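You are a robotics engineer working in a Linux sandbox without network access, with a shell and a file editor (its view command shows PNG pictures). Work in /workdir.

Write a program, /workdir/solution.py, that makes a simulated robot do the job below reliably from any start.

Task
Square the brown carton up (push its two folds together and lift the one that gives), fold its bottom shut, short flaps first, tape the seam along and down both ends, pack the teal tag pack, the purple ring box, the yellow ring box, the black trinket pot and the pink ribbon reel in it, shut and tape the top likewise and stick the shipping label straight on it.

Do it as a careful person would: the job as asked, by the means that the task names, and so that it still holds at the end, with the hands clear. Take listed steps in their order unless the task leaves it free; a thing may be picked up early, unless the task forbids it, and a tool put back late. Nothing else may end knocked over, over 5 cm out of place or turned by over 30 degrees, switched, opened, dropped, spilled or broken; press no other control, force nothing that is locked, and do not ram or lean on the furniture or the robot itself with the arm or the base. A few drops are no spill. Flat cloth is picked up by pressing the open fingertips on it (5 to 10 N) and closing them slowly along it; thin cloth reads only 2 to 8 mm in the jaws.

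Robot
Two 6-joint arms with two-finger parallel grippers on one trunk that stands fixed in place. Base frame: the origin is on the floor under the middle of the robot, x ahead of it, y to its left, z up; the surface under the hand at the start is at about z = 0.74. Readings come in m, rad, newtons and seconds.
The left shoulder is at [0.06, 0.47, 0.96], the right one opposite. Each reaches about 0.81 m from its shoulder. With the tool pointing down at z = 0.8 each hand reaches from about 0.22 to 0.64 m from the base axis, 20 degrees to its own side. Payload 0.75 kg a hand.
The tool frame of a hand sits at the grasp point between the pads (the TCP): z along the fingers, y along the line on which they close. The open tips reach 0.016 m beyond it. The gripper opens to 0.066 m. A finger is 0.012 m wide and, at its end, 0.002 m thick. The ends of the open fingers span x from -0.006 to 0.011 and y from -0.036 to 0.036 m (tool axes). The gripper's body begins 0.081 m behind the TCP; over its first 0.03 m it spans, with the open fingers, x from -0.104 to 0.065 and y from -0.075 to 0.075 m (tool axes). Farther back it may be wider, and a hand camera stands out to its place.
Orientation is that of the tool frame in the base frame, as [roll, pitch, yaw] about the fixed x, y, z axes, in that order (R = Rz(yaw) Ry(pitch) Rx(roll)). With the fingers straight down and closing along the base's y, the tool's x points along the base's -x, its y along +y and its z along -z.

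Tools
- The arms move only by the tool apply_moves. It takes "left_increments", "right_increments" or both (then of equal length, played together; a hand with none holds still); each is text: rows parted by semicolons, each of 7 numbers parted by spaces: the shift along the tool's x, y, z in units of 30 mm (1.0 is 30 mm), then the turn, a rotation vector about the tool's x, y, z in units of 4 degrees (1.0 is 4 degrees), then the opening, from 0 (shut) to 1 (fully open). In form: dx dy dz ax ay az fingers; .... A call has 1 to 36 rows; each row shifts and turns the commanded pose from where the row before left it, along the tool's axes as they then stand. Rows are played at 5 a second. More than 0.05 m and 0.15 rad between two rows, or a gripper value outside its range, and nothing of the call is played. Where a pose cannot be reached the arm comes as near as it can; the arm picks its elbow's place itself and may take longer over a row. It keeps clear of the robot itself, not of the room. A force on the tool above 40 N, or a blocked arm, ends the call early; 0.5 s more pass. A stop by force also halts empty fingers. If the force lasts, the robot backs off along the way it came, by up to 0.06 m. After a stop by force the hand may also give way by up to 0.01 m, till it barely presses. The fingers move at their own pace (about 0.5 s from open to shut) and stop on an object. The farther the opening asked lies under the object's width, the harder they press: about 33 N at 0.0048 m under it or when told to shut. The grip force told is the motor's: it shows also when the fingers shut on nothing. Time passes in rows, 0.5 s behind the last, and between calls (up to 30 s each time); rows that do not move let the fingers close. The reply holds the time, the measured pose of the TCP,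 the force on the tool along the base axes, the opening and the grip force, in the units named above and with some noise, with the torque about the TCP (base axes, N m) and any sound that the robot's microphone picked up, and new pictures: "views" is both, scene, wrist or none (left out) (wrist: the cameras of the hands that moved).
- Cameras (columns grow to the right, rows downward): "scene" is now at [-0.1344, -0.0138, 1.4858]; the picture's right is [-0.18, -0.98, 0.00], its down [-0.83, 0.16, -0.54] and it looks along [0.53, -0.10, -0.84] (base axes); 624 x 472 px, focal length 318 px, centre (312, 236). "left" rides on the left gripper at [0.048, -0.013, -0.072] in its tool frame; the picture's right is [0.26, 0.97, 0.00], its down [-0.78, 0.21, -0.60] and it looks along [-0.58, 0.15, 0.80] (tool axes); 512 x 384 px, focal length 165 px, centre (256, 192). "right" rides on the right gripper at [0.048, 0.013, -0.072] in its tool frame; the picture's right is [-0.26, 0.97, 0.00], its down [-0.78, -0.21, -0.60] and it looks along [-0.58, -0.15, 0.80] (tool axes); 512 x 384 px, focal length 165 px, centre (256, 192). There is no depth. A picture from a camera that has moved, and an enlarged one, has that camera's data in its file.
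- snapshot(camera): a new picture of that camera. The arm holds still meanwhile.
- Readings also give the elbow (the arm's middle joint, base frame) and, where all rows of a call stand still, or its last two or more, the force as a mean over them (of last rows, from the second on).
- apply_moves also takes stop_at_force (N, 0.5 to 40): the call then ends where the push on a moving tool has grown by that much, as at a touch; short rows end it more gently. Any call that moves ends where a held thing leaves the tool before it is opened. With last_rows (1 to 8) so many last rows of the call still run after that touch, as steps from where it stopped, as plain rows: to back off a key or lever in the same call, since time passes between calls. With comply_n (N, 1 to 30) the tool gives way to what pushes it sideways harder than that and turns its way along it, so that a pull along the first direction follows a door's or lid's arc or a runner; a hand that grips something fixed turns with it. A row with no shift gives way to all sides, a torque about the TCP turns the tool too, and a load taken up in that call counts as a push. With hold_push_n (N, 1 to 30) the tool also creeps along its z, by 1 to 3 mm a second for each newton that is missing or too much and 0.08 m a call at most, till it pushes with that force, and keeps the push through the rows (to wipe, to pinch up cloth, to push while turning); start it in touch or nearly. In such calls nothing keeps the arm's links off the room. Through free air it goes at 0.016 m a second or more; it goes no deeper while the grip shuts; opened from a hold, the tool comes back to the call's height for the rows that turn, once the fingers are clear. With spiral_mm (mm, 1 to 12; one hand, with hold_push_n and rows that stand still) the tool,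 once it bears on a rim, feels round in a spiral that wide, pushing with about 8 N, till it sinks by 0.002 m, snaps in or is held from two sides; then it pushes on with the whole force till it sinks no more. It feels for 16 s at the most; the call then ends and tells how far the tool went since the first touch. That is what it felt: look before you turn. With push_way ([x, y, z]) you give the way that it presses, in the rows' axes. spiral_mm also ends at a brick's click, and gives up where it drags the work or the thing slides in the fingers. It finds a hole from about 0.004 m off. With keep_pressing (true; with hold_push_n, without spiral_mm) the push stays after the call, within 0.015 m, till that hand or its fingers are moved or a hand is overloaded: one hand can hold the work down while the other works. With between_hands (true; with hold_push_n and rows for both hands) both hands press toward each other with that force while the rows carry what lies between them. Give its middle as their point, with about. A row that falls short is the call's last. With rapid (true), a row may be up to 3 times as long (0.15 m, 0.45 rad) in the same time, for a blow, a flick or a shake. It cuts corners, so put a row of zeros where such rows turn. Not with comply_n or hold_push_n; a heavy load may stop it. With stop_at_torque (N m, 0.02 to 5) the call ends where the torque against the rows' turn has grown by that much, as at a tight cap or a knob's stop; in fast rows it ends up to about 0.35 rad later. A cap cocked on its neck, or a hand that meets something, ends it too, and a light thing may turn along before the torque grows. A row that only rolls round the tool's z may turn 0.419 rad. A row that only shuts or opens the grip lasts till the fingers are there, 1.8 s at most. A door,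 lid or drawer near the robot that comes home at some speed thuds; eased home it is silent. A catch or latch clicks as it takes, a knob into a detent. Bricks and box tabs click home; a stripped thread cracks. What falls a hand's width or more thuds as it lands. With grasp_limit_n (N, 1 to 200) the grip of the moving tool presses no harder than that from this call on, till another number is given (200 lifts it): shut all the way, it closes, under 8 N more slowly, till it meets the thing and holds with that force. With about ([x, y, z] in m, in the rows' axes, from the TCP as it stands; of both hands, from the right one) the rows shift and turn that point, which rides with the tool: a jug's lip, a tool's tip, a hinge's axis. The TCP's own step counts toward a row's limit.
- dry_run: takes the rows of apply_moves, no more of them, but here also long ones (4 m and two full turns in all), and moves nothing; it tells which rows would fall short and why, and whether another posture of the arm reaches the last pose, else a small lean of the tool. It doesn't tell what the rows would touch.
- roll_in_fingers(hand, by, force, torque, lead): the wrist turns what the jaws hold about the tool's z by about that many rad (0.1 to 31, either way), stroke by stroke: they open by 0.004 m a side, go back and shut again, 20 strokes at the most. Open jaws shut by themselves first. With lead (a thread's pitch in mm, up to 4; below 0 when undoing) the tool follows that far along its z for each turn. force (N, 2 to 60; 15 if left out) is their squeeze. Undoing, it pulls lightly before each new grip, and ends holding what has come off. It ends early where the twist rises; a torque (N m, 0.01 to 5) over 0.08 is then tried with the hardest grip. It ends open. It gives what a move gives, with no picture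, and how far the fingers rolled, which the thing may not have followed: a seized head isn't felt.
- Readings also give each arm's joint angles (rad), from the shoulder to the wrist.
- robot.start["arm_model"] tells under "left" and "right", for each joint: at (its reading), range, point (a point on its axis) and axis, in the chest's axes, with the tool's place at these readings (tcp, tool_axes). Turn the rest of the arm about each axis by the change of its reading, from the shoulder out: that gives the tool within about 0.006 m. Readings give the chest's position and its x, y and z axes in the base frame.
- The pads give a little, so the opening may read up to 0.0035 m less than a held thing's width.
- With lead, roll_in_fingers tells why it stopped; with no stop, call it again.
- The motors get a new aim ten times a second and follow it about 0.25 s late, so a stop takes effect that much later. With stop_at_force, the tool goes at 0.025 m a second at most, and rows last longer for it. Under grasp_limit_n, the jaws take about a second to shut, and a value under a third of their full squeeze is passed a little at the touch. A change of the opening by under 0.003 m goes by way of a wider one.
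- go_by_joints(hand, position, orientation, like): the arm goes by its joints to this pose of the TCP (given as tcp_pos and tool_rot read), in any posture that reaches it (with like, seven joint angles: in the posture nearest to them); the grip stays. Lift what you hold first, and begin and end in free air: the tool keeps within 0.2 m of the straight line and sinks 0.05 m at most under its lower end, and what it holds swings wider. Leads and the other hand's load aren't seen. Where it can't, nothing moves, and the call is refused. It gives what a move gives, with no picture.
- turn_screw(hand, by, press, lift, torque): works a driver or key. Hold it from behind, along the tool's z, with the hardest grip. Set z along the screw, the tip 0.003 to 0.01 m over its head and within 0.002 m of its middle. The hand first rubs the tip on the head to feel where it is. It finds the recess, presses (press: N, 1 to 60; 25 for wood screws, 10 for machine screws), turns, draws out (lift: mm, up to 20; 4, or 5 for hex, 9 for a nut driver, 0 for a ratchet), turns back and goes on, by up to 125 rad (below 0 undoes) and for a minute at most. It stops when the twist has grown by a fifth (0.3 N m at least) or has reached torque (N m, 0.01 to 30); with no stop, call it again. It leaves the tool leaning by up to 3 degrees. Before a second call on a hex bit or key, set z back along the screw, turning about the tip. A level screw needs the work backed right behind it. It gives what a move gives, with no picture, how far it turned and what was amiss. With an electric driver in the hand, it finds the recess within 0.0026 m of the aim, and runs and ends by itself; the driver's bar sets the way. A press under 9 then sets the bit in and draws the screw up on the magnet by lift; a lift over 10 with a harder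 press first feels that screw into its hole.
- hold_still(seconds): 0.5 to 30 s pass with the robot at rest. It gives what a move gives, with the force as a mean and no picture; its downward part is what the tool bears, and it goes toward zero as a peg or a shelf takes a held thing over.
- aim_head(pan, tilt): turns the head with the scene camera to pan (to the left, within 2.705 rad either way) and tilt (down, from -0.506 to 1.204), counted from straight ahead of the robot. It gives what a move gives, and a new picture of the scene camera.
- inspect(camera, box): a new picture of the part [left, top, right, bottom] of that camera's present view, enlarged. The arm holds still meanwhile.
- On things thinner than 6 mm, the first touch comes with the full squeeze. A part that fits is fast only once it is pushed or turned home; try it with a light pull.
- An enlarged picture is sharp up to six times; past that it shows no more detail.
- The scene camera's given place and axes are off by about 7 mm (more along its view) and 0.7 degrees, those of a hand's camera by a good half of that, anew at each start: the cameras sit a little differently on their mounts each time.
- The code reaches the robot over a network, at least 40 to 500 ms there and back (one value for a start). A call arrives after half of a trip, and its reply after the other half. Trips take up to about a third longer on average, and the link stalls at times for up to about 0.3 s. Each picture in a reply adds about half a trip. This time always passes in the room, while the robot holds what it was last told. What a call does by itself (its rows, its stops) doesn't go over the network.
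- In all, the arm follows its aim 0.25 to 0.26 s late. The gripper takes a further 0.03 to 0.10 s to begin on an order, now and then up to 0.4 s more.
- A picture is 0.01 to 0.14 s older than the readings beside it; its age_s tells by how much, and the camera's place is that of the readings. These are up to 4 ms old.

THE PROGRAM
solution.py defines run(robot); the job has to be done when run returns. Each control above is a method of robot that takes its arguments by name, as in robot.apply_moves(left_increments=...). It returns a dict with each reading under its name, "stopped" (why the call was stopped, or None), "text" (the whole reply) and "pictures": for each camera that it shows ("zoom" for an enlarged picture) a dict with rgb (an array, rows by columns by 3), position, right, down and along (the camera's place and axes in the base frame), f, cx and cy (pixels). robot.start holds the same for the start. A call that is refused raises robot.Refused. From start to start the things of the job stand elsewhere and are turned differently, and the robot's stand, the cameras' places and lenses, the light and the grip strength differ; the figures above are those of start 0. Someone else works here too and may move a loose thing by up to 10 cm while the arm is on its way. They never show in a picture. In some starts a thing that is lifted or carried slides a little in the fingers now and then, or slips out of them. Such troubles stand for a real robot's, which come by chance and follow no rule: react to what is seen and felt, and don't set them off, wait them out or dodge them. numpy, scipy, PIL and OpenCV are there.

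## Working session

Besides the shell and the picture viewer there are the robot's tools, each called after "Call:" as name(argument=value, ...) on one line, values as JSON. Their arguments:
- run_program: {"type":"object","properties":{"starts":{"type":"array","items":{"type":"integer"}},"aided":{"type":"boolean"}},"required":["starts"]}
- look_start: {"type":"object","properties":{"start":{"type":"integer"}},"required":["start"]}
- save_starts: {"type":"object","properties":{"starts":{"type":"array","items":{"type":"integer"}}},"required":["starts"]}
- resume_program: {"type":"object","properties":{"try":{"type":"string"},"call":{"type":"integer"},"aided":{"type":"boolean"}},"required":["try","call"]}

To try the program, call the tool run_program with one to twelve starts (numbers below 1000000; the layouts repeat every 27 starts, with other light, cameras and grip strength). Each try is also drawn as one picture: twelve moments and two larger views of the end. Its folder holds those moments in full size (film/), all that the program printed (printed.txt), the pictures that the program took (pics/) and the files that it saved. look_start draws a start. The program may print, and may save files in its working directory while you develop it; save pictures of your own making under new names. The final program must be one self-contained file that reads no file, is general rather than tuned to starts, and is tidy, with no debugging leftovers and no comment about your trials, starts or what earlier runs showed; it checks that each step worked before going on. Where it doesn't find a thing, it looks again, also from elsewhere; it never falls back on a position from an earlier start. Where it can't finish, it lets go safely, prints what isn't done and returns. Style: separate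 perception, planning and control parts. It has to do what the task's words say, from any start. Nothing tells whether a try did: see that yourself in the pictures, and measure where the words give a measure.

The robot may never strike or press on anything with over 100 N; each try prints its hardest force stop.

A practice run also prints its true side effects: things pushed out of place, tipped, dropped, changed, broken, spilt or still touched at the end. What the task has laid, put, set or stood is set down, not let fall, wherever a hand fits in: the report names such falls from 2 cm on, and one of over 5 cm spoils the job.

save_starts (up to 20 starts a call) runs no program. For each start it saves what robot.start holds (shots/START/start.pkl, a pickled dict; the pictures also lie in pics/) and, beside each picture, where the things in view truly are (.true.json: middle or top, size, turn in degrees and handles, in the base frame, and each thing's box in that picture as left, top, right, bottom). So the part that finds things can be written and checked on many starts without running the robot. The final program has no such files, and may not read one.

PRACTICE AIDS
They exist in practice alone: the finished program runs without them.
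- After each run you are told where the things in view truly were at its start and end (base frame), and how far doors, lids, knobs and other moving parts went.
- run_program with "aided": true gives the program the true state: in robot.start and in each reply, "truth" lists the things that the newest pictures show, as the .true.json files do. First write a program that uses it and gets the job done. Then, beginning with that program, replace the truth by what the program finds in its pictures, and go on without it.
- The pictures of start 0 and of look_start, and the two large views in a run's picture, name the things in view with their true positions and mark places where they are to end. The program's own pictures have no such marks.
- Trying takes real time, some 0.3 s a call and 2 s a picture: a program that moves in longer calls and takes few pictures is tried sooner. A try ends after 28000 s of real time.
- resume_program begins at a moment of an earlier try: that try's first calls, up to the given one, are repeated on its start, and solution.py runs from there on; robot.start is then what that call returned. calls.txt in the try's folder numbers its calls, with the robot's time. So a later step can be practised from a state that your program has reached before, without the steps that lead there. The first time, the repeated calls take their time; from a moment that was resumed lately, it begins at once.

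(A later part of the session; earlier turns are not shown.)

Call:
run_program(starts=[75,76,77,78,79,80,81,82,83,84,85,86])

```text
start 75: the program ran to its end; ended at 1360 s after 701 calls; force stops 0; side effects: none; picture: runs/099_start75/film.png
truly, at the start (base frame, m): brown carton middle [0.405, -0.078, 0.742], turned -82.0 degrees; teal tag pack middle [0.54, 0.162, 0.76], turned -90.0 degrees; brown carton inside top [0.365, -0.083, 0.818], turned -82.0 degrees; purple ring box middle [0.369, 0.212, 0.768], turned -90.0 degrees; yellow ring box middle [0.369, 0.112, 0.768], turned -90.0 degrees; black trinket pot middle [0.456, 0.212, 0.771], turned -90.0 degrees; pink ribbon reel middle [0.456, 0.112, 0.761], turned -90.0 degrees; shipping label middle [0.638, 0.165, 0.815], turned -86.0 degrees; brown carton left bottom flap middle [0.321, -0.054, 0.748], turned to 0.0 degrees (shut 90.0, open 0.0); black work board middle [0.454, 0.162, 0.744], turned -90.0 degrees; brown carton front bottom flap middle [0.321, -0.089, 0.742], turned to 0.0 degrees (shut 90.0, open 0.0); brown carton left wall middle [0.4, -0.043, 0.748], turned to 2.0 degrees (shut 90.0, open 0.0); brown carton back bottom flap middle [0.342, -0.238, 0.751], turned to 0.0 degrees (shut 90.0, open 0.0); brown carton back wall middle [0.425, -0.226, 0.751], turned to 178.0 degrees (shut 90.0, open 0.0); brown carton left top flap middle [0.479, -0.032, 0.748], turned to 0.0 degrees (shut 90.0, open 0.0); brown carton front top flap middle [0.488, -0.066, 0.742], turned to 0.0 degrees (shut 90.0, open 0.0)
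truly, at the end (base frame, m): brown carton middle [0.38, -0.02, 0.787], turned 0.0 degrees; brown carton inside top [0.381, -0.097, 0.748], turned 0.0 degrees; pink ribbon reel middle [0.424, -0.134, 0.76], turned -90.0 degrees; shipping label middle [0.382, -0.067, 0.835], turned -89.0 degrees; red tape gun middle [0.539, -0.46, 0.769], turned -4.0 degrees; brown carton back wall middle [0.387, -0.174, 0.787], turned to 92.6 degrees (shut 90.0, open 0.0)
truly, parts that move: brown carton left bottom flap turns from 90 (shut) to 0 (open) degrees: 0 at the start, -46.3 to 121.6 on the way, 89.7 at the end; brown carton front bottom flap turns from 90 (shut) to 0 (open) degrees: 0 at the start, -68.2 to 90.5 on the way, 90 at the end; brown carton left wall turns from 90 (shut) to 0 (open) degrees: 2 at the start, 2 to 135 on the way, 87.4 at the end; brown carton back bottom flap turns from 90 (shut) to 0 (open) degrees: 0 at the start, -97.2 to 90.4 on the way, 90 at the end; brown carton back wall turns from 90 (shut) to 0 (open) degrees: 178 at the start, 45 to 178 on the way, 92.6 at the end; brown carton left top flap turns from 90 (shut) to 0 (open) degrees: 0 at the start, -59.9 to 115.5 on the way, 89.9 at the end; brown carton front top flap turns from 90 (shut) to 0 (open) degrees: 0 at the start, -102.6 to 90.3 on the way, 90.2 at the end; brown carton back top flap turns from 90 (shut) to 0 (open) degrees: 0 at the start, -98.4 to 90.3 on the way, 90 at the end
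Trying again, as a flap is not in the fingers.
The label lies 0 degrees askew, 2 mm from its spot.
The carton is packed, taped and labelled.

start 76: the program ran to its end; ended at 1385 s after 720 calls; force stops 0; side effects: none; picture: runs/099_start76/film.png
truly, at the start (base frame, m): brown carton middle [0.484, -0.179, 0.742], turned -81.0 degrees; teal tag pack middle [0.54, 0.112, 0.76], turned -90.0 degrees; brown carton inside top [0.445, -0.185, 0.818], turned -81.0 degrees; purple ring box middle [0.369, 0.162, 0.768], turned -90.0 degrees; yellow ring box middle [0.369, 0.062, 0.768], turned -90.0 degrees; black trinket pot middle [0.456, 0.162, 0.771], turned -90.0 degrees; pink ribbon reel middle [0.456, 0.062, 0.761], turned -90.0 degrees; shipping label middle [0.636, 0.115, 0.815], turned -95.0 degrees; brown carton left bottom flap middle [0.4, -0.157, 0.748], turned to 0.0 degrees (shut 90.0, open 0.0); brown carton front bottom flap middle [0.401, -0.192, 0.742], turned to 0.0 degrees (shut 90.0, open 0.0); brown carton left wall middle [0.478, -0.144, 0.748], turned to 2.0 degrees (shut 90.0, open 0.0); brown carton back bottom flap middle [0.426, -0.34, 0.751], turned to 0.0 degrees (shut 90.0, open 0.0); black work board middle [0.454, 0.112, 0.744], turned -90.0 degrees; brown carton back wall middle [0.508, -0.327, 0.751], turned to 178.0 degrees (shut 90.0, open 0.0); brown carton left top flap middle [0.557, -0.131, 0.748], turned to 0.0 degrees (shut 90.0, open 0.0); brown carton front top flap middle [0.567, -0.165, 0.742], turned to 0.0 degrees (shut 90.0, open 0.0)
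truly, at the end (base frame, m): brown carton middle [0.389, -0.021, 0.787], turned -6.0 degrees; pink ribbon reel middle [0.422, -0.139, 0.76], turned -96.0 degrees; shipping label middle [0.384, -0.067, 0.835], turned -95.0 degrees; red tape gun middle [0.527, -0.501, 0.769], turned 1.0 degrees; brown carton back wall middle [0.377, -0.174, 0.787], turned to 91.4 degrees (shut 90.0, open 0.0)
truly, parts that move: brown carton left bottom flap turns from 90 (shut) to 0 (open) degrees: 0 at the start, -44.6 to 120.4 on the way, 89.7 at the end; brown carton front bottom flap turns from 90 (shut) to 0 (open) degrees: 0 at the start, -68.1 to 90.6 on the way, 90 at the end; brown carton left wall turns from 90 (shut) to 0 (open) degrees: 2 at the start, 2 to 135 on the way, 88.6 at the end; brown carton back bottom flap turns from 90 (shut) to 0 (open) degrees: 0 at the start, -97.5 to 90.3 on the way, 90 at the end; brown carton back wall turns from 90 (shut) to 0 (open) degrees: 178 at the start, 45 to 178 on the way, 91.4 at the end; brown carton left top flap turns from 90 (shut) to 0 (open) degrees: 0 at the start, -55.1 to 118.6 on the way, 89.9 at the end; brown carton front top flap turns from 90 (shut) to 0 (open) degrees: 0 at the start, -99.8 to 90.4 on the way, 90.3 at the end; brown carton back top flap turns from 90 (shut) to 0 (open) degrees: 0 at the start, -99.9 to 90.3 on the way, 89.9 at the end
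Trying again, as the left flap does not go down.
The label lies 0 degrees askew, 2 mm from its spot.
The carton is packed, taped and labelled.

start 77: the program ran to its end; ended at 1436 s after 655 calls; force stops 0; side effects: none; picture: runs/099_start77/film.png
truly, at the start (base frame, m): brown carton middle [0.438, -0.166, 0.742], turned -68.0 degrees; teal tag pack middle [0.49, 0.112, 0.76], turned -90.0 degrees; brown carton inside top [0.401, -0.181, 0.818], turned -68.0 degrees; purple ring box middle [0.319, 0.162, 0.768], turned -90.0 degrees; yellow ring box middle [0.319, 0.062, 0.768], turned -90.0 degrees; black trinket pot middle [0.406, 0.162, 0.771], turned -90.0 degrees; pink ribbon reel middle [0.406, 0.062, 0.761], turned -90.0 degrees; shipping label middle [0.652, 0.088, 0.815], turned -80.0 degrees; brown carton back wall middle [0.493, -0.305, 0.751], turned to 178.0 degrees (shut 90.0, open 0.0); brown carton back bottom flap middle [0.415, -0.336, 0.751], turned to 0.0 degrees (shut 90.0, open 0.0); brown carton back top flap middle [0.571, -0.274, 0.751], turned to 0.0 degrees (shut 90.0, open 0.0); brown carton front bottom flap middle [0.36, -0.197, 0.742], turned to 0.0 degrees (shut 90.0, open 0.0); brown carton left wall middle [0.425, -0.133, 0.748], turned to 2.0 degrees (shut 90.0, open 0.0); brown carton left bottom flap middle [0.351, -0.163, 0.748], turned to 0.0 degrees (shut 90.0, open 0.0); brown carton front top flap middle [0.516, -0.135, 0.742], turned to 0.0 degrees (shut 90.0, open 0.0); brown carton left top flap middle [0.499, -0.104, 0.748], turned to 0.0 degrees (shut 90.0, open 0.0)
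truly, at the end (base frame, m): brown carton middle [0.392, -0.03, 0.787], turned 0.0 degrees; brown carton inside top [0.391, -0.107, 0.748], turned 0.0 degrees; black trinket pot middle [0.455, -0.067, 0.77], turned -91.0 degrees; pink ribbon reel middle [0.44, -0.15, 0.76], turned 120.0 degrees; shipping label middle [0.395, -0.079, 0.835], turned -90.0 degrees; red tape gun middle [0.487, -0.529, 0.769], turned -6.0 degrees; brown carton back wall middle [0.397, -0.184, 0.787], turned to 92.5 degrees (shut 90.0, open 0.0)
truly, parts that move: brown carton back wall turns from 90 (shut) to 0 (open) degrees: 178 at the start, 45 to 178 on the way, 92.5 at the end; brown carton back bottom flap turns from 90 (shut) to 0 (open) degrees: 0 at the start, -95.9 to 90.3 on the way, 90 at the end; brown carton back top flap turns from 90 (shut) to 0 (open) degrees: 0 at the start, -97.6 to 90.3 on the way, 89.7 at the end; brown carton front bottom flap turns from 90 (shut) to 0 (open) degrees: 0 at the start, -69.3 to 90.5 on the way, 90 at the end; brown carton left wall turns from 90 (shut) to 0 (open) degrees: 2 at the start, 2 to 135 on the way, 87.5 at the end; brown carton left bottom flap turns from 90 (shut) to 0 (open) degrees: 0 at the start, -45.7 to 118 on the way, 89.7 at the end; brown carton front top flap turns from 90 (shut) to 0 (open) degrees: 0 at the start, -99.5 to 90.3 on the way, 90.2 at the end; brown carton left top flap turns from 90 (shut) to 0 (open) degrees: 0 at the start, -59.3 to 119.3 on the way, 89.9 at the end
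The label lies 0 degrees askew, 1 mm from its spot.
The carton is packed, taped and labelled.

start 78: the program ran to its end; ended at 1519 s after 706 calls; force stops 0; side effects: none; picture: runs/099_start78/film.png
truly, at the start (base frame, m): brown carton middle [0.432, -0.053, 0.742], turned -95.0 degrees; teal tag pack middle [0.49, 0.212, 0.76], turned -90.0 degrees; brown carton inside top [0.392, -0.05, 0.818], turned -95.0 degrees; purple ring box middle [0.319, 0.262, 0.768], turned -90.0 degrees; yellow ring box middle [0.319, 0.162, 0.768], turned -90.0 degrees; black trinket pot middle [0.406, 0.262, 0.771], turned -90.0 degrees; pink ribbon reel middle [0.406, 0.162, 0.761], turned -90.0 degrees; shipping label middle [0.624, 0.216, 0.815], turned -85.0 degrees; brown carton left bottom flap middle [0.355, -0.011, 0.748], turned to 0.0 degrees (shut 90.0, open 0.0); brown carton front bottom flap middle [0.348, -0.046, 0.742], turned to 0.0 degrees (shut 90.0, open 0.0); black work board middle [0.404, 0.212, 0.744], turned -90.0 degrees; brown carton back bottom flap middle [0.336, -0.195, 0.751], turned to 0.0 degrees (shut 90.0, open 0.0); brown carton left wall middle [0.435, -0.018, 0.748], turned to 2.0 degrees (shut 90.0, open 0.0); brown carton back wall middle [0.42, -0.202, 0.751], turned to 178.0 degrees (shut 90.0, open 0.0); brown carton left top flap middle [0.514, -0.024, 0.748], turned to 0.0 degrees (shut 90.0, open 0.0); brown carton front top flap middle [0.516, -0.059, 0.742], turned to 0.0 degrees (shut 90.0, open 0.0)
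truly, at the end (base frame, m): brown carton middle [0.399, -0.017, 0.787], turned -3.0 degrees; brown carton inside top [0.395, -0.093, 0.748], turned -3.0 degrees; pink ribbon reel middle [0.439, -0.136, 0.76], turned -94.0 degrees; shipping label middle [0.397, -0.066, 0.835], turned -92.0 degrees; red tape gun middle [0.479, -0.416, 0.769], turned -5.0 degrees; brown carton back wall middle [0.397, -0.17, 0.787], turned to 92.6 degrees (shut 90.0, open 0.0)
truly, parts that move: brown carton left bottom flap turns from 90 (shut) to 0 (open) degrees: 0 at the start, -45.2 to 119.9 on the way, 89.7 at the end; brown carton front bottom flap turns from 90 (shut) to 0 (open) degrees: 0 at the start, -67.4 to 90.5 on the way, 90 at the end; brown carton back bottom flap turns from 90 (shut) to 0 (open) degrees: 0 at the start, -97.5 to 90.3 on the way, 90 at the end; brown carton left wall turns from 90 (shut) to 0 (open) degrees: 2 at the start, 2 to 135 on the way, 87.4 at the end; brown carton back wall turns from 90 (shut) to 0 (open) degrees: 178 at the start, 45 to 178 on the way, 92.6 at the end; brown carton left top flap turns from 90 (shut) to 0 (open) degrees: 0 at the start, -59.8 to 117.2 on the way, 89.9 at the end; brown carton front top flap turns from 90 (shut) to 0 (open) degrees: 0 at the start, -99.9 to 90.4 on the way, 90.2 at the end; brown carton back top flap turns from 90 (shut) to 0 (open) degrees: 0 at the start, -96.6 to 90.3 on the way, 89.8 at the end
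Trying again, as the teal tag pack is no longer where it was seen.
The label lies 0 degrees askew, 2 mm from its spot.
The carton is packed, taped and labelled.

start 79: the program ran to its end; ended at 1380 s after 705 calls; force stops 0; side effects: none; picture: runs/099_start79/film.png
truly, at the start (base frame, m): teal tag pack middle [0.536, 0.164, 0.76], turned -88.0 degrees; brown carton inside top [0.432, -0.121, 0.818], turned -101.0 degrees; purple ring box middle [0.363, 0.209, 0.768], turned -88.0 degrees; yellow ring box middle [0.366, 0.109, 0.768], turned -88.0 degrees; black trinket pot middle [0.45, 0.212, 0.771], turned -88.0 degrees; pink ribbon reel middle [0.453, 0.112, 0.761], turned -88.0 degrees; shipping label middle [0.657, 0.162, 0.815], turned -72.0 degrees; black work board middle [0.45, 0.162, 0.744], turned -88.0 degrees; brown carton left bottom flap middle [0.399, -0.079, 0.748], turned to 0.0 degrees (shut 90.0, open 0.0); brown carton front bottom flap middle [0.389, -0.113, 0.742], turned to 0.0 degrees (shut 90.0, open 0.0); brown carton back bottom flap middle [0.361, -0.26, 0.751], turned to 0.0 degrees (shut 90.0, open 0.0); brown carton left wall middle [0.478, -0.094, 0.748], turned to 2.0 degrees (shut 90.0, open 0.0); brown carton back wall middle [0.443, -0.276, 0.751], turned to 178.0 degrees (shut 90.0, open 0.0); brown carton left top flap middle [0.556, -0.109, 0.748], turned to 0.0 degrees (shut 90.0, open 0.0); brown carton front top flap middle [0.554, -0.145, 0.742], turned to 0.0 degrees (shut 90.0, open 0.0); label feeder middle [0.681, 0.17, 0.777], turned -72.0 degrees
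truly, at the end (base frame, m): brown carton middle [0.383, -0.022, 0.787], turned -5.0 degrees; brown carton inside top [0.377, -0.099, 0.748], turned -5.0 degrees; pink ribbon reel middle [0.419, -0.142, 0.76], turned -94.0 degrees; shipping label middle [0.383, -0.071, 0.835], turned -94.0 degrees; red tape gun middle [0.535, -0.479, 0.769], turned -5.0 degrees; brown carton back wall middle [0.377, -0.176, 0.787], turned to 92.6 degrees (shut 90.0, open 0.0)
truly, parts that move: brown carton left bottom flap turns from 90 (shut) to 0 (open) degrees: 0 at the start, -45.4 to 121.2 on the way, 89.7 at the end; brown carton front bottom flap turns from 90 (shut) to 0 (open) degrees: 0 at the start, -69 to 90.4 on the way, 90 at the end; brown carton back bottom flap turns from 90 (shut) to 0 (open) degrees: 0 at the start, -93.7 to 90.3 on the way, 90 at the end; brown carton left wall turns from 90 (shut) to 0 (open) degrees: 2 at the start, 2 to 135 on the way, 87.4 at the end; brown carton back wall turns from 90 (shut) to 0 (open) degrees: 178 at the start, 45 to 178 on the way, 92.6 at the end; brown carton left top flap turns from 90 (shut) to 0 (open) degrees: 0 at the start, -56.7 to 115.4 on the way, 89.9 at the end; brown carton front top flap turns from 90 (shut) to 0 (open) degrees: 0 at the start, -99.4 to 90.5 on the way, 90.2 at the end; brown carton back top flap turns from 90 (shut) to 0 (open) degrees: 0 at the start, -97.1 to 90.3 on the way, 89.9 at the end
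Trying again, as the left flap does not go down.
The label lies 0 degrees askew, 1 mm from its spot.
The carton is packed, taped and labelled.

start 80: the program ran to its end; ended at 1391 s after 708 calls; force stops 0; side effects: none; picture: runs/099_start80/film.png
truly, at the start (base frame, m): teal tag pack middle [0.536, 0.162, 0.76], turned -91.0 degrees; brown carton inside top [0.449, -0.163, 0.818], turned -72.0 degrees; purple ring box middle [0.365, 0.214, 0.768], turned -91.0 degrees; yellow ring box middle [0.364, 0.114, 0.768], turned -91.0 degrees; black trinket pot middle [0.452, 0.213, 0.771], turned -91.0 degrees; pink ribbon reel middle [0.451, 0.113, 0.761], turned -91.0 degrees; shipping label middle [0.659, 0.133, 0.815], turned -70.0 degrees; brown carton left bottom flap middle [0.4, -0.142, 0.748], turned to 0.0 degrees (shut 90.0, open 0.0); brown carton front bottom flap middle [0.407, -0.177, 0.742], turned to 0.0 degrees (shut 90.0, open 0.0); brown carton left wall middle [0.476, -0.117, 0.748], turned to 2.0 degrees (shut 90.0, open 0.0); brown carton back bottom flap middle [0.453, -0.319, 0.751], turned to 0.0 degrees (shut 90.0, open 0.0); brown carton back wall middle [0.533, -0.293, 0.751], turned to 178.0 degrees (shut 90.0, open 0.0); brown carton left top flap middle [0.552, -0.093, 0.748], turned to 0.0 degrees (shut 90.0, open 0.0); brown carton front top flap middle [0.566, -0.125, 0.742], turned to 0.0 degrees (shut 90.0, open 0.0); brown carton back top flap middle [0.612, -0.267, 0.751], turned to 0.0 degrees (shut 90.0, open 0.0); red tape gun middle [0.525, -0.492, 0.769], turned 0.0 degrees
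truly, at the end (base frame, m): brown carton middle [0.391, -0.018, 0.787], turned -4.0 degrees; brown carton inside top [0.386, -0.094, 0.748], turned -4.0 degrees; pink ribbon reel middle [0.429, -0.138, 0.76], turned -96.0 degrees; shipping label middle [0.391, -0.067, 0.835], turned -93.0 degrees; red tape gun middle [0.528, -0.496, 0.769], turned -2.0 degrees; brown carton back wall middle [0.387, -0.171, 0.787], turned to 92.6 degrees (shut 90.0, open 0.0)
truly, parts that move: brown carton left bottom flap turns from 90 (shut) to 0 (open) degrees: 0 at the start, -41.5 to 123.1 on the way, 89.7 at the end; brown carton front bottom flap turns from 90 (shut) to 0 (open) degrees: 0 at the start, -70.3 to 90.6 on the way, 90 at the end; brown carton left wall turns from 90 (shut) to 0 (open) degrees: 2 at the start, 2 to 135 on the way, 87.4 at the end; brown carton back bottom flap turns from 90 (shut) to 0 (open) degrees: 0 at the start, -96.6 to 90.3 on the way, 90 at the end; brown carton back wall turns from 90 (shut) to 0 (open) degrees: 178 at the start, 45 to 178 on the way, 92.6 at the end; brown carton left top flap turns from 90 (shut) to 0 (open) degrees: 0 at the start, -57.4 to 118.6 on the way, 90 at the end; brown carton front top flap turns from 90 (shut) to 0 (open) degrees: 0 at the start, -104.7 to 90.7 on the way, 90.3 at the end; brown carton back top flap turns from 90 (shut) to 0 (open) degrees: 0 at the start, -98 to 90.3 on the way, 90.1 at the end
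Trying again, as a flap is not in the fingers.
The label lies 1 degrees askew, 2 mm from its spot.
The carton is packed, taped and labelled.

start 81: the program ran to its end; ended at 1321 s after 653 calls; force stops 0; side effects: none; picture: runs/099_start81/film.png
truly, at the start (base frame, m): teal tag pack middle [0.49, 0.112, 0.76], turned -90.0 degrees; brown carton inside top [0.346, -0.148, 0.818], turned -96.0 degrees; purple ring box middle [0.319, 0.162, 0.768], turned -90.0 degrees; yellow ring box middle [0.319, 0.062, 0.768], turned -90.0 degrees; black trinket pot middle [0.406, 0.162, 0.771], turned -90.0 degrees; pink ribbon reel middle [0.406, 0.062, 0.761], turned -90.0 degrees; shipping label middle [0.627, 0.111, 0.815], turned -84.0 degrees; brown carton left wall middle [0.389, -0.117, 0.748], turned to 2.0 degrees (shut 90.0, open 0.0); brown carton front bottom flap middle [0.302, -0.143, 0.742], turned to 0.0 degrees (shut 90.0, open 0.0); brown carton left bottom flap middle [0.31, -0.109, 0.748], turned to 0.0 degrees (shut 90.0, open 0.0); brown carton back wall middle [0.37, -0.301, 0.751], turned to 178.0 degrees (shut 90.0, open 0.0); brown carton front top flap middle [0.469, -0.161, 0.742], turned to 0.0 degrees (shut 90.0, open 0.0); brown carton left top flap middle [0.469, -0.126, 0.748], turned to 0.0 degrees (shut 90.0, open 0.0); brown carton back bottom flap middle [0.286, -0.292, 0.751], turned to 0.0 degrees (shut 90.0, open 0.0); brown carton back top flap middle [0.453, -0.31, 0.751], turned to 0.0 degrees (shut 90.0, open 0.0); leaflet middle [0.709, -0.22, 0.873], turned -88.0 degrees
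truly, at the end (base frame, m): brown carton middle [0.386, -0.022, 0.787], turned -4.0 degrees; brown carton inside top [0.381, -0.098, 0.748], turned -4.0 degrees; pink ribbon reel middle [0.422, -0.141, 0.76], turned -94.0 degrees; shipping label middle [0.378, -0.07, 0.835], turned -94.0 degrees; red tape gun middle [0.499, -0.545, 0.769], turned -1.0 degrees; brown carton back wall middle [0.379, -0.175, 0.787], turned to 91.5 degrees (shut 90.0, open 0.0)
truly, parts that move: brown carton left wall turns from 90 (shut) to 0 (open) degrees: 2 at the start, 2 to 135 on the way, 88.5 at the end; brown carton front bottom flap turns from 90 (shut) to 0 (open) degrees: 0 at the start, -69.9 to 90.5 on the way, 90 at the end; brown carton left bottom flap turns from 90 (shut) to 0 (open) degrees: 0 at the start, -44.2 to 119.3 on the way, 89.7 at the end; brown carton back wall turns from 90 (shut) to 0 (open) degrees: 178 at the start, 45 to 178 on the way, 91.5 at the end; brown carton front top flap turns from 90 (shut) to 0 (open) degrees: 0 at the start, -99.5 to 90.5 on the way, 90.3 at the end; brown carton left top flap turns from 90 (shut) to 0 (open) degrees: 0 at the start, -58.9 to 116.6 on the way, 90 at the end; brown carton back bottom flap turns from 90 (shut) to 0 (open) degrees: 0 at the start, -95.8 to 90.3 on the way, 90 at the end; brown carton back top flap turns from 90 (shut) to 0 (open) degrees: 0 at the start, -95.1 to 90.3 on the way, 90 at the end
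Trying again, as the black trinket pot is no longer where it was seen.
The label lies 0 degrees askew, 6 mm from its spot.
The carton is packed, taped and labelled.

start 82: the program ran to its end; ended at 1545 s after 756 calls; force stops 0; side effects: none; picture: runs/099_start82/film.png
truly, at the start (base frame, m): teal tag pack middle [0.533, 0.158, 0.76], turned -90.0 degrees; brown carton inside top [0.406, -0.13, 0.818], turned -62.0 degrees; purple ring box middle [0.362, 0.207, 0.768], turned -90.0 degrees; yellow ring box middle [0.362, 0.107, 0.768], turned -90.0 degrees; black trinket pot middle [0.449, 0.208, 0.771], turned -90.0 degrees; pink ribbon reel middle [0.449, 0.108, 0.761], turned -90.0 degrees; shipping label middle [0.657, 0.11, 0.815], turned -68.0 degrees; brown carton left bottom flap middle [0.354, -0.118, 0.748], turned to 0.0 degrees (shut 90.0, open 0.0); brown carton front bottom flap middle [0.367, -0.151, 0.742], turned to 0.0 degrees (shut 90.0, open 0.0); brown carton left wall middle [0.424, -0.08, 0.748], turned to 2.0 degrees (shut 90.0, open 0.0); black work board middle [0.447, 0.158, 0.744], turned -90.0 degrees; brown carton left top flap middle [0.495, -0.043, 0.748], turned to 0.0 degrees (shut 90.0, open 0.0); brown carton back bottom flap middle [0.437, -0.283, 0.751], turned to 0.0 degrees (shut 90.0, open 0.0); brown carton back wall middle [0.511, -0.244, 0.751], turned to 178.0 degrees (shut 90.0, open 0.0)
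truly, at the end (base frame, m): brown carton middle [0.378, -0.023, 0.787], turned -7.0 degrees; brown carton inside top [0.368, -0.099, 0.748], turned -7.0 degrees; pink ribbon reel middle [0.407, -0.142, 0.76], turned -93.0 degrees; shipping label middle [0.372, -0.072, 0.835], turned -98.0 degrees; brown carton back wall middle [0.365, -0.176, 0.787], turned to 92.6 degrees (shut 90.0, open 0.0); red tape gun middle [0.546, -0.435, 0.769], turned -6.0 degrees
truly, parts that move: brown carton left bottom flap turns from 90 (shut) to 0 (open) degrees: 0 at the start, -47.5 to 119.7 on the way, 89.7 at the end; brown carton front bottom flap turns from 90 (shut) to 0 (open) degrees: 0 at the start, -68.6 to 90.7 on the way, 90 at the end; brown carton left wall turns from 90 (shut) to 0 (open) degrees: 2 at the start, 2 to 135 on the way, 87.4 at the end; brown carton left top flap turns from 90 (shut) to 0 (open) degrees: 0 at the start, -54.6 to 116.7 on the way, 90 at the end; brown carton back bottom flap turns from 90 (shut) to 0 (open) degrees: 0 at the start, -95 to 90.4 on the way, 90 at the end; brown carton back wall turns from 90 (shut) to 0 (open) degrees: 178 at the start, 45 to 178 on the way, 92.6 at the end; brown carton back top flap turns from 90 (shut) to 0 (open) degrees: 0 at the start, -96.9 to 90.3 on the way, 90 at the end; brown carton front top flap turns from 90 (shut) to 0 (open) degrees: 0 at the start, -99.3 to 90.7 on the way, 90.3 at the end
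Trying again, as a move ended early: stopped in row 9 (right hand): the held thing left the tool; the commanded pose is now the measured one.
The label lies 0 degrees askew, 3 mm from its spot.
The carton is packed, taped and labelled.

start 83: the program ran to its end; ended at 1459 s after 701 calls; force stops 0; side effects: none; picture: runs/099_start83/film.png
truly, at the start (base frame, m): teal tag pack middle [0.377, 0.068, 0.76], turned 177.0 degrees; brown carton inside top [0.423, -0.145, 0.818], turned -116.0 degrees; purple ring box middle [0.435, 0.236, 0.768], turned 177.0 degrees; yellow ring box middle [0.335, 0.241, 0.768], turned 177.0 degrees; black trinket pot middle [0.431, 0.149, 0.771], turned 177.0 degrees; pink ribbon reel middle [0.331, 0.154, 0.761], turned 177.0 degrees; shipping label middle [0.59, 0.075, 0.815], turned -90.0 degrees; brown carton left bottom flap middle [0.402, -0.096, 0.748], turned to 0.0 degrees (shut 90.0, open 0.0); brown carton front bottom flap middle [0.383, -0.126, 0.742], turned to 0.0 degrees (shut 90.0, open 0.0); brown carton left wall middle [0.474, -0.131, 0.748], turned to 2.0 degrees (shut 90.0, open 0.0); brown carton back bottom flap middle [0.317, -0.261, 0.751], turned to 0.0 degrees (shut 90.0, open 0.0); brown carton back wall middle [0.393, -0.297, 0.751], turned to 178.0 degrees (shut 90.0, open 0.0); black work board middle [0.381, 0.154, 0.744], turned 177.0 degrees; brown carton left top flap middle [0.545, -0.166, 0.748], turned to 0.0 degrees (shut 90.0, open 0.0); brown carton front top flap middle [0.534, -0.199, 0.742], turned to 0.0 degrees (shut 90.0, open 0.0); brown carton back top flap middle [0.468, -0.334, 0.751], turned to 0.0 degrees (shut 90.0, open 0.0)
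truly, at the end (base frame, m): brown carton middle [0.387, -0.02, 0.787], turned -6.0 degrees; brown carton inside top [0.38, -0.097, 0.748], turned -6.0 degrees; pink ribbon reel middle [0.421, -0.139, 0.76], turned 171.0 degrees; shipping label middle [0.384, -0.07, 0.835], turned -95.0 degrees; red tape gun middle [0.487, -0.505, 0.769], turned -7.0 degrees; brown carton back wall middle [0.378, -0.174, 0.787], turned to 92.6 degrees (shut 90.0, open 0.0)
truly, parts that move: brown carton left bottom flap turns from 90 (shut) to 0 (open) degrees: 0 at the start, -44.2 to 121.1 on the way, 89.7 at the end; brown carton front bottom flap turns from 90 (shut) to 0 (open) degrees: 0 at the start, -66.2 to 90.7 on the way, 90 at the end; brown carton left wall turns from 90 (shut) to 0 (open) degrees: 2 at the start, 2 to 135 on the way, 87.4 at the end; brown carton back bottom flap turns from 90 (shut) to 0 (open) degrees: 0 at the start, -95.8 to 90.3 on the way, 90 at the end; brown carton back wall turns from 90 (shut) to 0 (open) degrees: 178 at the start, 45 to 178 on the way, 92.6 at the end; brown carton left top flap turns from 90 (shut) to 0 (open) degrees: 0 at the start, -54.8 to 117.5 on the way, 89.9 at the end; brown carton front top flap turns from 90 (shut) to 0 (open) degrees: 0 at the start, -100 to 90.3 on the way, 90.2 at the end; brown carton back top flap turns from 90 (shut) to 0 (open) degrees: 0 at the start, -96 to 90.3 on the way, 89.8 at the end
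The label lies 3 degrees askew, 6 mm from its spot.
The carton is packed, taped and labelled.

start 84: the program ran to its end; ended at 1404 s after 698 calls; force stops 0; side effects: none; picture: runs/099_start84/film.png
truly, at the start (base frame, m): brown carton middle [0.469, -0.17, 0.742], turned -78.0 degrees; teal tag pack middle [0.344, 0.036, 0.76], turned -179.0 degrees; brown carton inside top [0.43, -0.178, 0.818], turned -78.0 degrees; purple ring box middle [0.39, 0.208, 0.768], turned -179.0 degrees; yellow ring box middle [0.29, 0.206, 0.768], turned -179.0 degrees; black trinket pot middle [0.392, 0.121, 0.771], turned -179.0 degrees; pink ribbon reel middle [0.292, 0.119, 0.761], turned -179.0 degrees; shipping label middle [0.584, 0.111, 0.815], turned -96.0 degrees; black work board middle [0.342, 0.122, 0.744], turned -179.0 degrees; brown carton left bottom flap middle [0.383, -0.152, 0.748], turned to 0.0 degrees (shut 90.0, open 0.0); label feeder middle [0.61, 0.108, 0.777], turned -96.0 degrees; brown carton front bottom flap middle [0.387, -0.187, 0.742], turned to 0.0 degrees (shut 90.0, open 0.0); brown carton left wall middle [0.461, -0.135, 0.748], turned to 2.0 degrees (shut 90.0, open 0.0); yellow t-shirt middle [0.586, 0.299, 0.773]; brown carton left top flap middle [0.54, -0.119, 0.748], turned to 0.0 degrees (shut 90.0, open 0.0); brown carton back bottom flap middle [0.418, -0.334, 0.751], turned to 0.0 degrees (shut 90.0, open 0.0)
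truly, at the end (base frame, m): brown carton middle [0.388, -0.015, 0.787], turned -5.0 degrees; brown carton inside top [0.381, -0.091, 0.748], turned -5.0 degrees; black trinket pot middle [0.447, -0.057, 0.77], turned 145.0 degrees; pink ribbon reel middle [0.425, -0.139, 0.76], turned 25.0 degrees; shipping label middle [0.384, -0.063, 0.835], turned -95.0 degrees; red tape gun middle [0.479, -0.514, 0.769], turned 3.0 degrees; brown carton back wall middle [0.38, -0.168, 0.787], turned to 92.5 degrees (shut 90.0, open 0.0)
truly, parts that move: brown carton left bottom flap turns from 90 (shut) to 0 (open) degrees: 0 at the start, -45.7 to 120.5 on the way, 89.7 at the end; brown carton front bottom flap turns from 90 (shut) to 0 (open) degrees: 0 at the start, -69.7 to 90.5 on the way, 90 at the end; brown carton left wall turns from 90 (shut) to 0 (open) degrees: 2 at the start, 2 to 135 on the way, 87.5 at the end; brown carton left top flap turns from 90 (shut) to 0 (open) degrees: 0 at the start, -61.6 to 117.6 on the way, 89.9 at the end; brown carton back bottom flap turns from 90 (shut) to 0 (open) degrees: 0 at the start, -93.1 to 90.4 on the way, 90 at the end; brown carton back wall turns from 90 (shut) to 0 (open) degrees: 178 at the start, 45 to 178 on the way, 92.5 at the end; brown carton front top flap turns from 90 (shut) to 0 (open) degrees: 0 at the start, -97.5 to 90.6 on the way, 90.3 at the end; brown carton back top flap turns from 90 (shut) to 0 (open) degrees: 0 at the start, -97 to 90.3 on the way, 89.9 at the end
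The label lies 1 degrees askew, 3 mm from its spot.
The carton is packed, taped and labelled.

start 85: the program ran to its end; ended at 1245 s after 681 calls; force stops 0; side effects: none; picture: runs/099_start85/film.png
truly, at the start (base frame, m): brown carton middle [0.434, -0.064, 0.742], turned -61.0 degrees; teal tag pack middle [0.496, 0.208, 0.76], turned -91.0 degrees; brown carton inside top [0.4, -0.083, 0.818], turned -61.0 degrees; purple ring box middle [0.326, 0.261, 0.768], turned -91.0 degrees; yellow ring box middle [0.324, 0.161, 0.768], turned -91.0 degrees; black trinket pot middle [0.413, 0.26, 0.771], turned -91.0 degrees; pink ribbon reel middle [0.411, 0.16, 0.761], turned -91.0 degrees; shipping label middle [0.644, 0.182, 0.815], turned -69.0 degrees; black work board middle [0.41, 0.21, 0.744], turned -91.0 degrees; brown carton left bottom flap middle [0.347, -0.072, 0.748], turned to 0.0 degrees (shut 90.0, open 0.0); brown carton front bottom flap middle [0.361, -0.105, 0.742], turned to 0.0 degrees (shut 90.0, open 0.0); brown carton left wall middle [0.417, -0.033, 0.748], turned to 2.0 degrees (shut 90.0, open 0.0); brown carton left top flap middle [0.487, 0.006, 0.748], turned to 0.0 degrees (shut 90.0, open 0.0); brown carton back bottom flap middle [0.435, -0.236, 0.751], turned to 0.0 degrees (shut 90.0, open 0.0); brown carton front top flap middle [0.507, -0.023, 0.742], turned to 0.0 degrees (shut 90.0, open 0.0); yellow t-shirt middle [0.586, 0.399, 0.773]
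truly, at the end (base frame, m): brown carton middle [0.388, -0.024, 0.787], turned -5.0 degrees; brown carton inside top [0.381, -0.1, 0.748], turned -5.0 degrees; pink ribbon reel middle [0.423, -0.146, 0.76], turned -95.0 degrees; shipping label middle [0.382, -0.074, 0.835], turned -95.0 degrees; red tape gun middle [0.485, -0.442, 0.769], turned -2.0 degrees; black work board middle [0.41, 0.21, 0.744], turned -91.0 degrees; brown carton back wall middle [0.38, -0.177, 0.787], turned to 92.6 degrees (shut 90.0, open 0.0); yellow t-shirt middle [0.586, 0.399, 0.773]
truly, parts that move: brown carton left bottom flap turns from 90 (shut) to 0 (open) degrees: 0 at the start, -45.7 to 123.2 on the way, 89.7 at the end; brown carton front bottom flap turns from 90 (shut) to 0 (open) degrees: 0 at the start, -70 to 90.6 on the way, 90 at the end; brown carton left wall turns from 90 (shut) to 0 (open) degrees: 2 at the start, 2 to 135 on the way, 87.4 at the end; brown carton left top flap turns from 90 (shut) to 0 (open) degrees: 0 at the start, -62.4 to 120 on the way, 90 at the end; brown carton back bottom flap turns from 90 (shut) to 0 (open) degrees: 0 at the start, -93.2 to 90.3 on the way, 90 at the end; brown carton front top flap turns from 90 (shut) to 0 (open) degrees: 0 at the start, -99.2 to 90.6 on the way, 90.3 at the end; brown carton back wall turns from 90 (shut) to 0 (open) degrees: 178 at the start, 45 to 178 on the way, 92.6 at the end; brown carton back top flap turns from 90 (shut) to 0 (open) degrees: 0 at the start, -96.5 to 90.3 on the way, 90 at the end
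The label lies 2 degrees askew, 7 mm from its spot.
The carton is packed, taped and labelled.

start 86: the program ran to its end; ended at 1537 s after 761 calls; force stops 0; side effects: none; picture: runs/099_start86/film.png
truly, at the start (base frame, m): teal tag pack middle [0.49, 0.212, 0.76], turned -90.0 degrees; brown carton inside top [0.441, -0.024, 0.818], turned -119.0 degrees; purple ring box middle [0.319, 0.262, 0.768], turned -90.0 degrees; yellow ring box middle [0.319, 0.162, 0.768], turned -90.0 degrees; black trinket pot middle [0.406, 0.262, 0.771], turned -90.0 degrees; pink ribbon reel middle [0.406, 0.162, 0.761], turned -90.0 degrees; shipping label middle [0.597, 0.226, 0.815], turned -97.0 degrees; black work board middle [0.404, 0.212, 0.744], turned -90.0 degrees; brown carton back bottom flap middle [0.33, -0.134, 0.751], turned to 0.0 degrees (shut 90.0, open 0.0); yellow t-shirt middle [0.586, 0.399, 0.773]; brown carton front bottom flap middle [0.402, -0.003, 0.742], turned to 0.0 degrees (shut 90.0, open 0.0); brown carton back wall middle [0.404, -0.174, 0.751], turned to 178.0 degrees (shut 90.0, open 0.0); label feeder middle [0.623, 0.223, 0.777], turned -97.0 degrees; brown carton left bottom flap middle [0.422, 0.026, 0.748], turned to 0.0 degrees (shut 90.0, open 0.0); brown carton left wall middle [0.492, -0.012, 0.748], turned to 2.0 degrees (shut 90.0, open 0.0); brown carton back top flap middle [0.477, -0.215, 0.751], turned to 0.0 degrees (shut 90.0, open 0.0)
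truly, at the end (base frame, m): brown carton middle [0.374, -0.041, 0.787], turned -4.0 degrees; brown carton inside top [0.368, -0.118, 0.748], turned -4.0 degrees; pink ribbon reel middle [0.416, -0.157, 0.76], turned -93.0 degrees; shipping label middle [0.369, -0.092, 0.835], turned -94.0 degrees; red tape gun middle [0.478, -0.442, 0.769], turned 1.0 degrees; brown carton back wall middle [0.368, -0.195, 0.787], turned to 92.5 degrees (shut 90.0, open 0.0); brown carton back top flap middle [0.371, -0.157, 0.833], turned to 90.1 degrees (shut 90.0, open 0.0)
truly, parts that move: brown carton back bottom flap turns from 90 (shut) to 0 (open) degrees: 0 at the start, -99.3 to 90.3 on the way, 90 at the end; brown carton front bottom flap turns from 90 (shut) to 0 (open) degrees: 0 at the start, -66 to 90.4 on the way, 90 at the end; brown carton back wall turns from 90 (shut) to 0 (open) degrees: 178 at the start, 45 to 178 on the way, 92.5 at the end; brown carton left bottom flap turns from 90 (shut) to 0 (open) degrees: 0 at the start, -45.4 to 121.9 on the way, 89.7 at the end; brown carton left wall turns from 90 (shut) to 0 (open) degrees: 2 at the start, 2 to 135 on the way, 87.5 at the end; brown carton back top flap turns from 90 (shut) to 0 (open) degrees: 0 at the start, -95.9 to 90.3 on the way, 90.1 at the end; brown carton front top flap turns from 90 (shut) to 0 (open) degrees: 0 at the start, -103.3 to 90.6 on the way, 90.3 at the end; brown carton left top flap turns from 90 (shut) to 0 (open) degrees: 0 at the start, -63.5 to 117.8 on the way, 90 at the end
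Trying again, as a move ended early: the arm did not follow.
Trying again, as go_by_joints was refused: it found no way there; nothing moved.
Trying again, as a move ended early: the arm did not follow.
Trying again, as go_by_joints was refused: it found no way there; nothing moved.
The label lies 0 degrees askew, 5 mm from its spot.
The carton is packed, taped and labelled.
```

```bash
cd /workdir && cp solution.py tmp/final_099.py && rm -rf tmp/src_099 && cp -r src tmp/src_099 && wc -l solution.py && grep -n "DEV\|open(\|pickle\|truth" solution.py | head; cat final.py; ls runs | tail -15; ls runs/099_start86
```

```text
2607 solution.py
#!/usr/bin/env python3
"""build the tidy solution.py"""
import re,ast,builtins,sys
parts=[''.join(l for l in open('/workdir/src/%s.py'%n) if not l.rstrip().endswith('# DEV')).strip('\n') for n in ('a_geom','c_cameras','d_edges','e_things','m_plan','b_control','n_gun','p_job')]
src=open('/workdir/header.txt').read()+'\n\n\n'.join(parts)+'\n'
out=sys.argv[1] if len(sys.argv)>1 else '/workdir/solution.py'
open(out,'w').write(src); tree=ast.parse(src); ns={}; exec(compile(src,out,'exec'),ns)
stores={n.id for n in ast.walk(tree) if isinstance(n,ast.Name) and isinstance(n.ctx,ast.Store)}|{a.arg for a in ast.walk(tree) if isinstance(a,ast.arg)}|{n.name for n in ast.walk(tree) if isinstance(n,(ast.FunctionDef,ast.ExceptHandler))}
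print('undefined',{n.id for n in ast.walk(tree) if isinstance(n,ast.Name)}-stores-set(ns)-set(dir(builtins)))
words=re.findall(r'\w+',src)
print('used once',[w for w in sorted({n.name for n in ast.walk(tree) if isinstance(n,(ast.FunctionDef,ast.ClassDef))}|stores|{n.attr for n in ast.walk(tree) if isinstance(n,ast.Attribute) and isinstance(n.ctx,ast.Store)}) if words.count(w)<2])
for c in ast.walk(tree):
    if isinstance(c,ast.ClassDef):
        have={n.attr for n in ast.walk(tree) if isinstance(n,ast.Attribute) and isinstance(n.ctx,ast.Store)}|set(dir(ns[c.name]))
        bad={n.attr for n in ast.walk(c) if isinstance(n,ast.Attribute) and isinstance(n.value,ast.Name) and n.value.id=='self'}-have
        if bad: print('missing',c.name,bad)
    if isinstance(c,ast.FunctionDef):
        st={n.id for n in ast.walk(c) if isinstance(n,ast.Name) and isinstance(n.ctx,ast.Store)}|{a.arg for a in c.args.args}; ld={n.id for n in ast.walk(c) if isinstance(n,ast.Name) and isinstance(n.ctx,ast.Load)}
        if st-ld-{'_','self'}: print('unused in',c.name,st-ld-{'_','self'})
print(len(src.splitlines()),'lines; longest',max(map(len,src.splitlines())), [i+1 for i,l in enumerate(src.splitlines()) if len(l)>140])
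096_start70
097_start73
098_start73
099_start75
099_start76
099_start77
099_start78
099_start79
099_start80
099_start81
099_start82
099_start83
099_start84
099_start85
099_start86
calls.txt
film
film.png
pics
printed.txt
solution.py
```

```bash
cd /workdir && sed -i "s/|{n.name for n in ast.walk(tree) if isinstance(n,(ast.FunctionDef,ast.ExceptHandler))}/|{n.name for n in ast.walk(tree) if isinstance(n,(ast.FunctionDef,ast.ExceptHandler)) and n.name}/" final.py && ./final.py tmp/chk.py && cmp tmp/chk.py solution.py && echo same; for s in 75 76 79 80 82 86; do echo "== $s"; cat runs/099_start$s/printed.txt; done; wc -l runs/099_start86/calls.txt; head -5 runs/099_start86/calls.txt
```

```text
undefined set()
used once ['__add__', '__matmul__', '__repr__']
2607 lines; longest 165 [1041, 1042, 1045, 1232, 1892, 1894, 1937, 1944, 2076, 2091, 2313, 2327, 2579]
same
== 75
Trying again, as a flap is not in the fingers.
The label lies 0 degrees askew, 2 mm from its spot.
The carton is packed, taped and labelled.
== 76
Trying again, as the left flap does not go down.
The label lies 0 degrees askew, 2 mm from its spot.
The carton is packed, taped and labelled.
== 79
Trying again, as the left flap does not go down.
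The label lies 0 degrees askew, 1 mm from its spot.
The carton is packed, taped and labelled.
== 80
Trying again, as a flap is not in the fingers.
The label lies 1 degrees askew, 2 mm from its spot.
The carton is packed, taped and labelled.
== 82
Trying again, as a move ended early: stopped in row 9 (right hand): the held thing left the tool; the commanded pose is now the measured one.
The label lies 0 degrees askew, 3 mm from its spot.
The carton is packed, taped and labelled.
== 86
Trying again, as a move ended early: the arm did not follow.
Trying again, as go_by_joints was refused: it found no way there; nothing moved.
Trying again, as a move ended early: the arm did not follow.
Trying again, as go_by_joints was refused: it found no way there; nothing moved.
The label lies 0 degrees askew, 5 mm from its spot.
The carton is packed, taped and labelled.
759 runs/099_start86/calls.txt
1 1.1 s aim_head
2 3.3 s apply_moves
3 4.5 s hold_still
4 4.6 s snapshot
5 4.9 s snapshot
```

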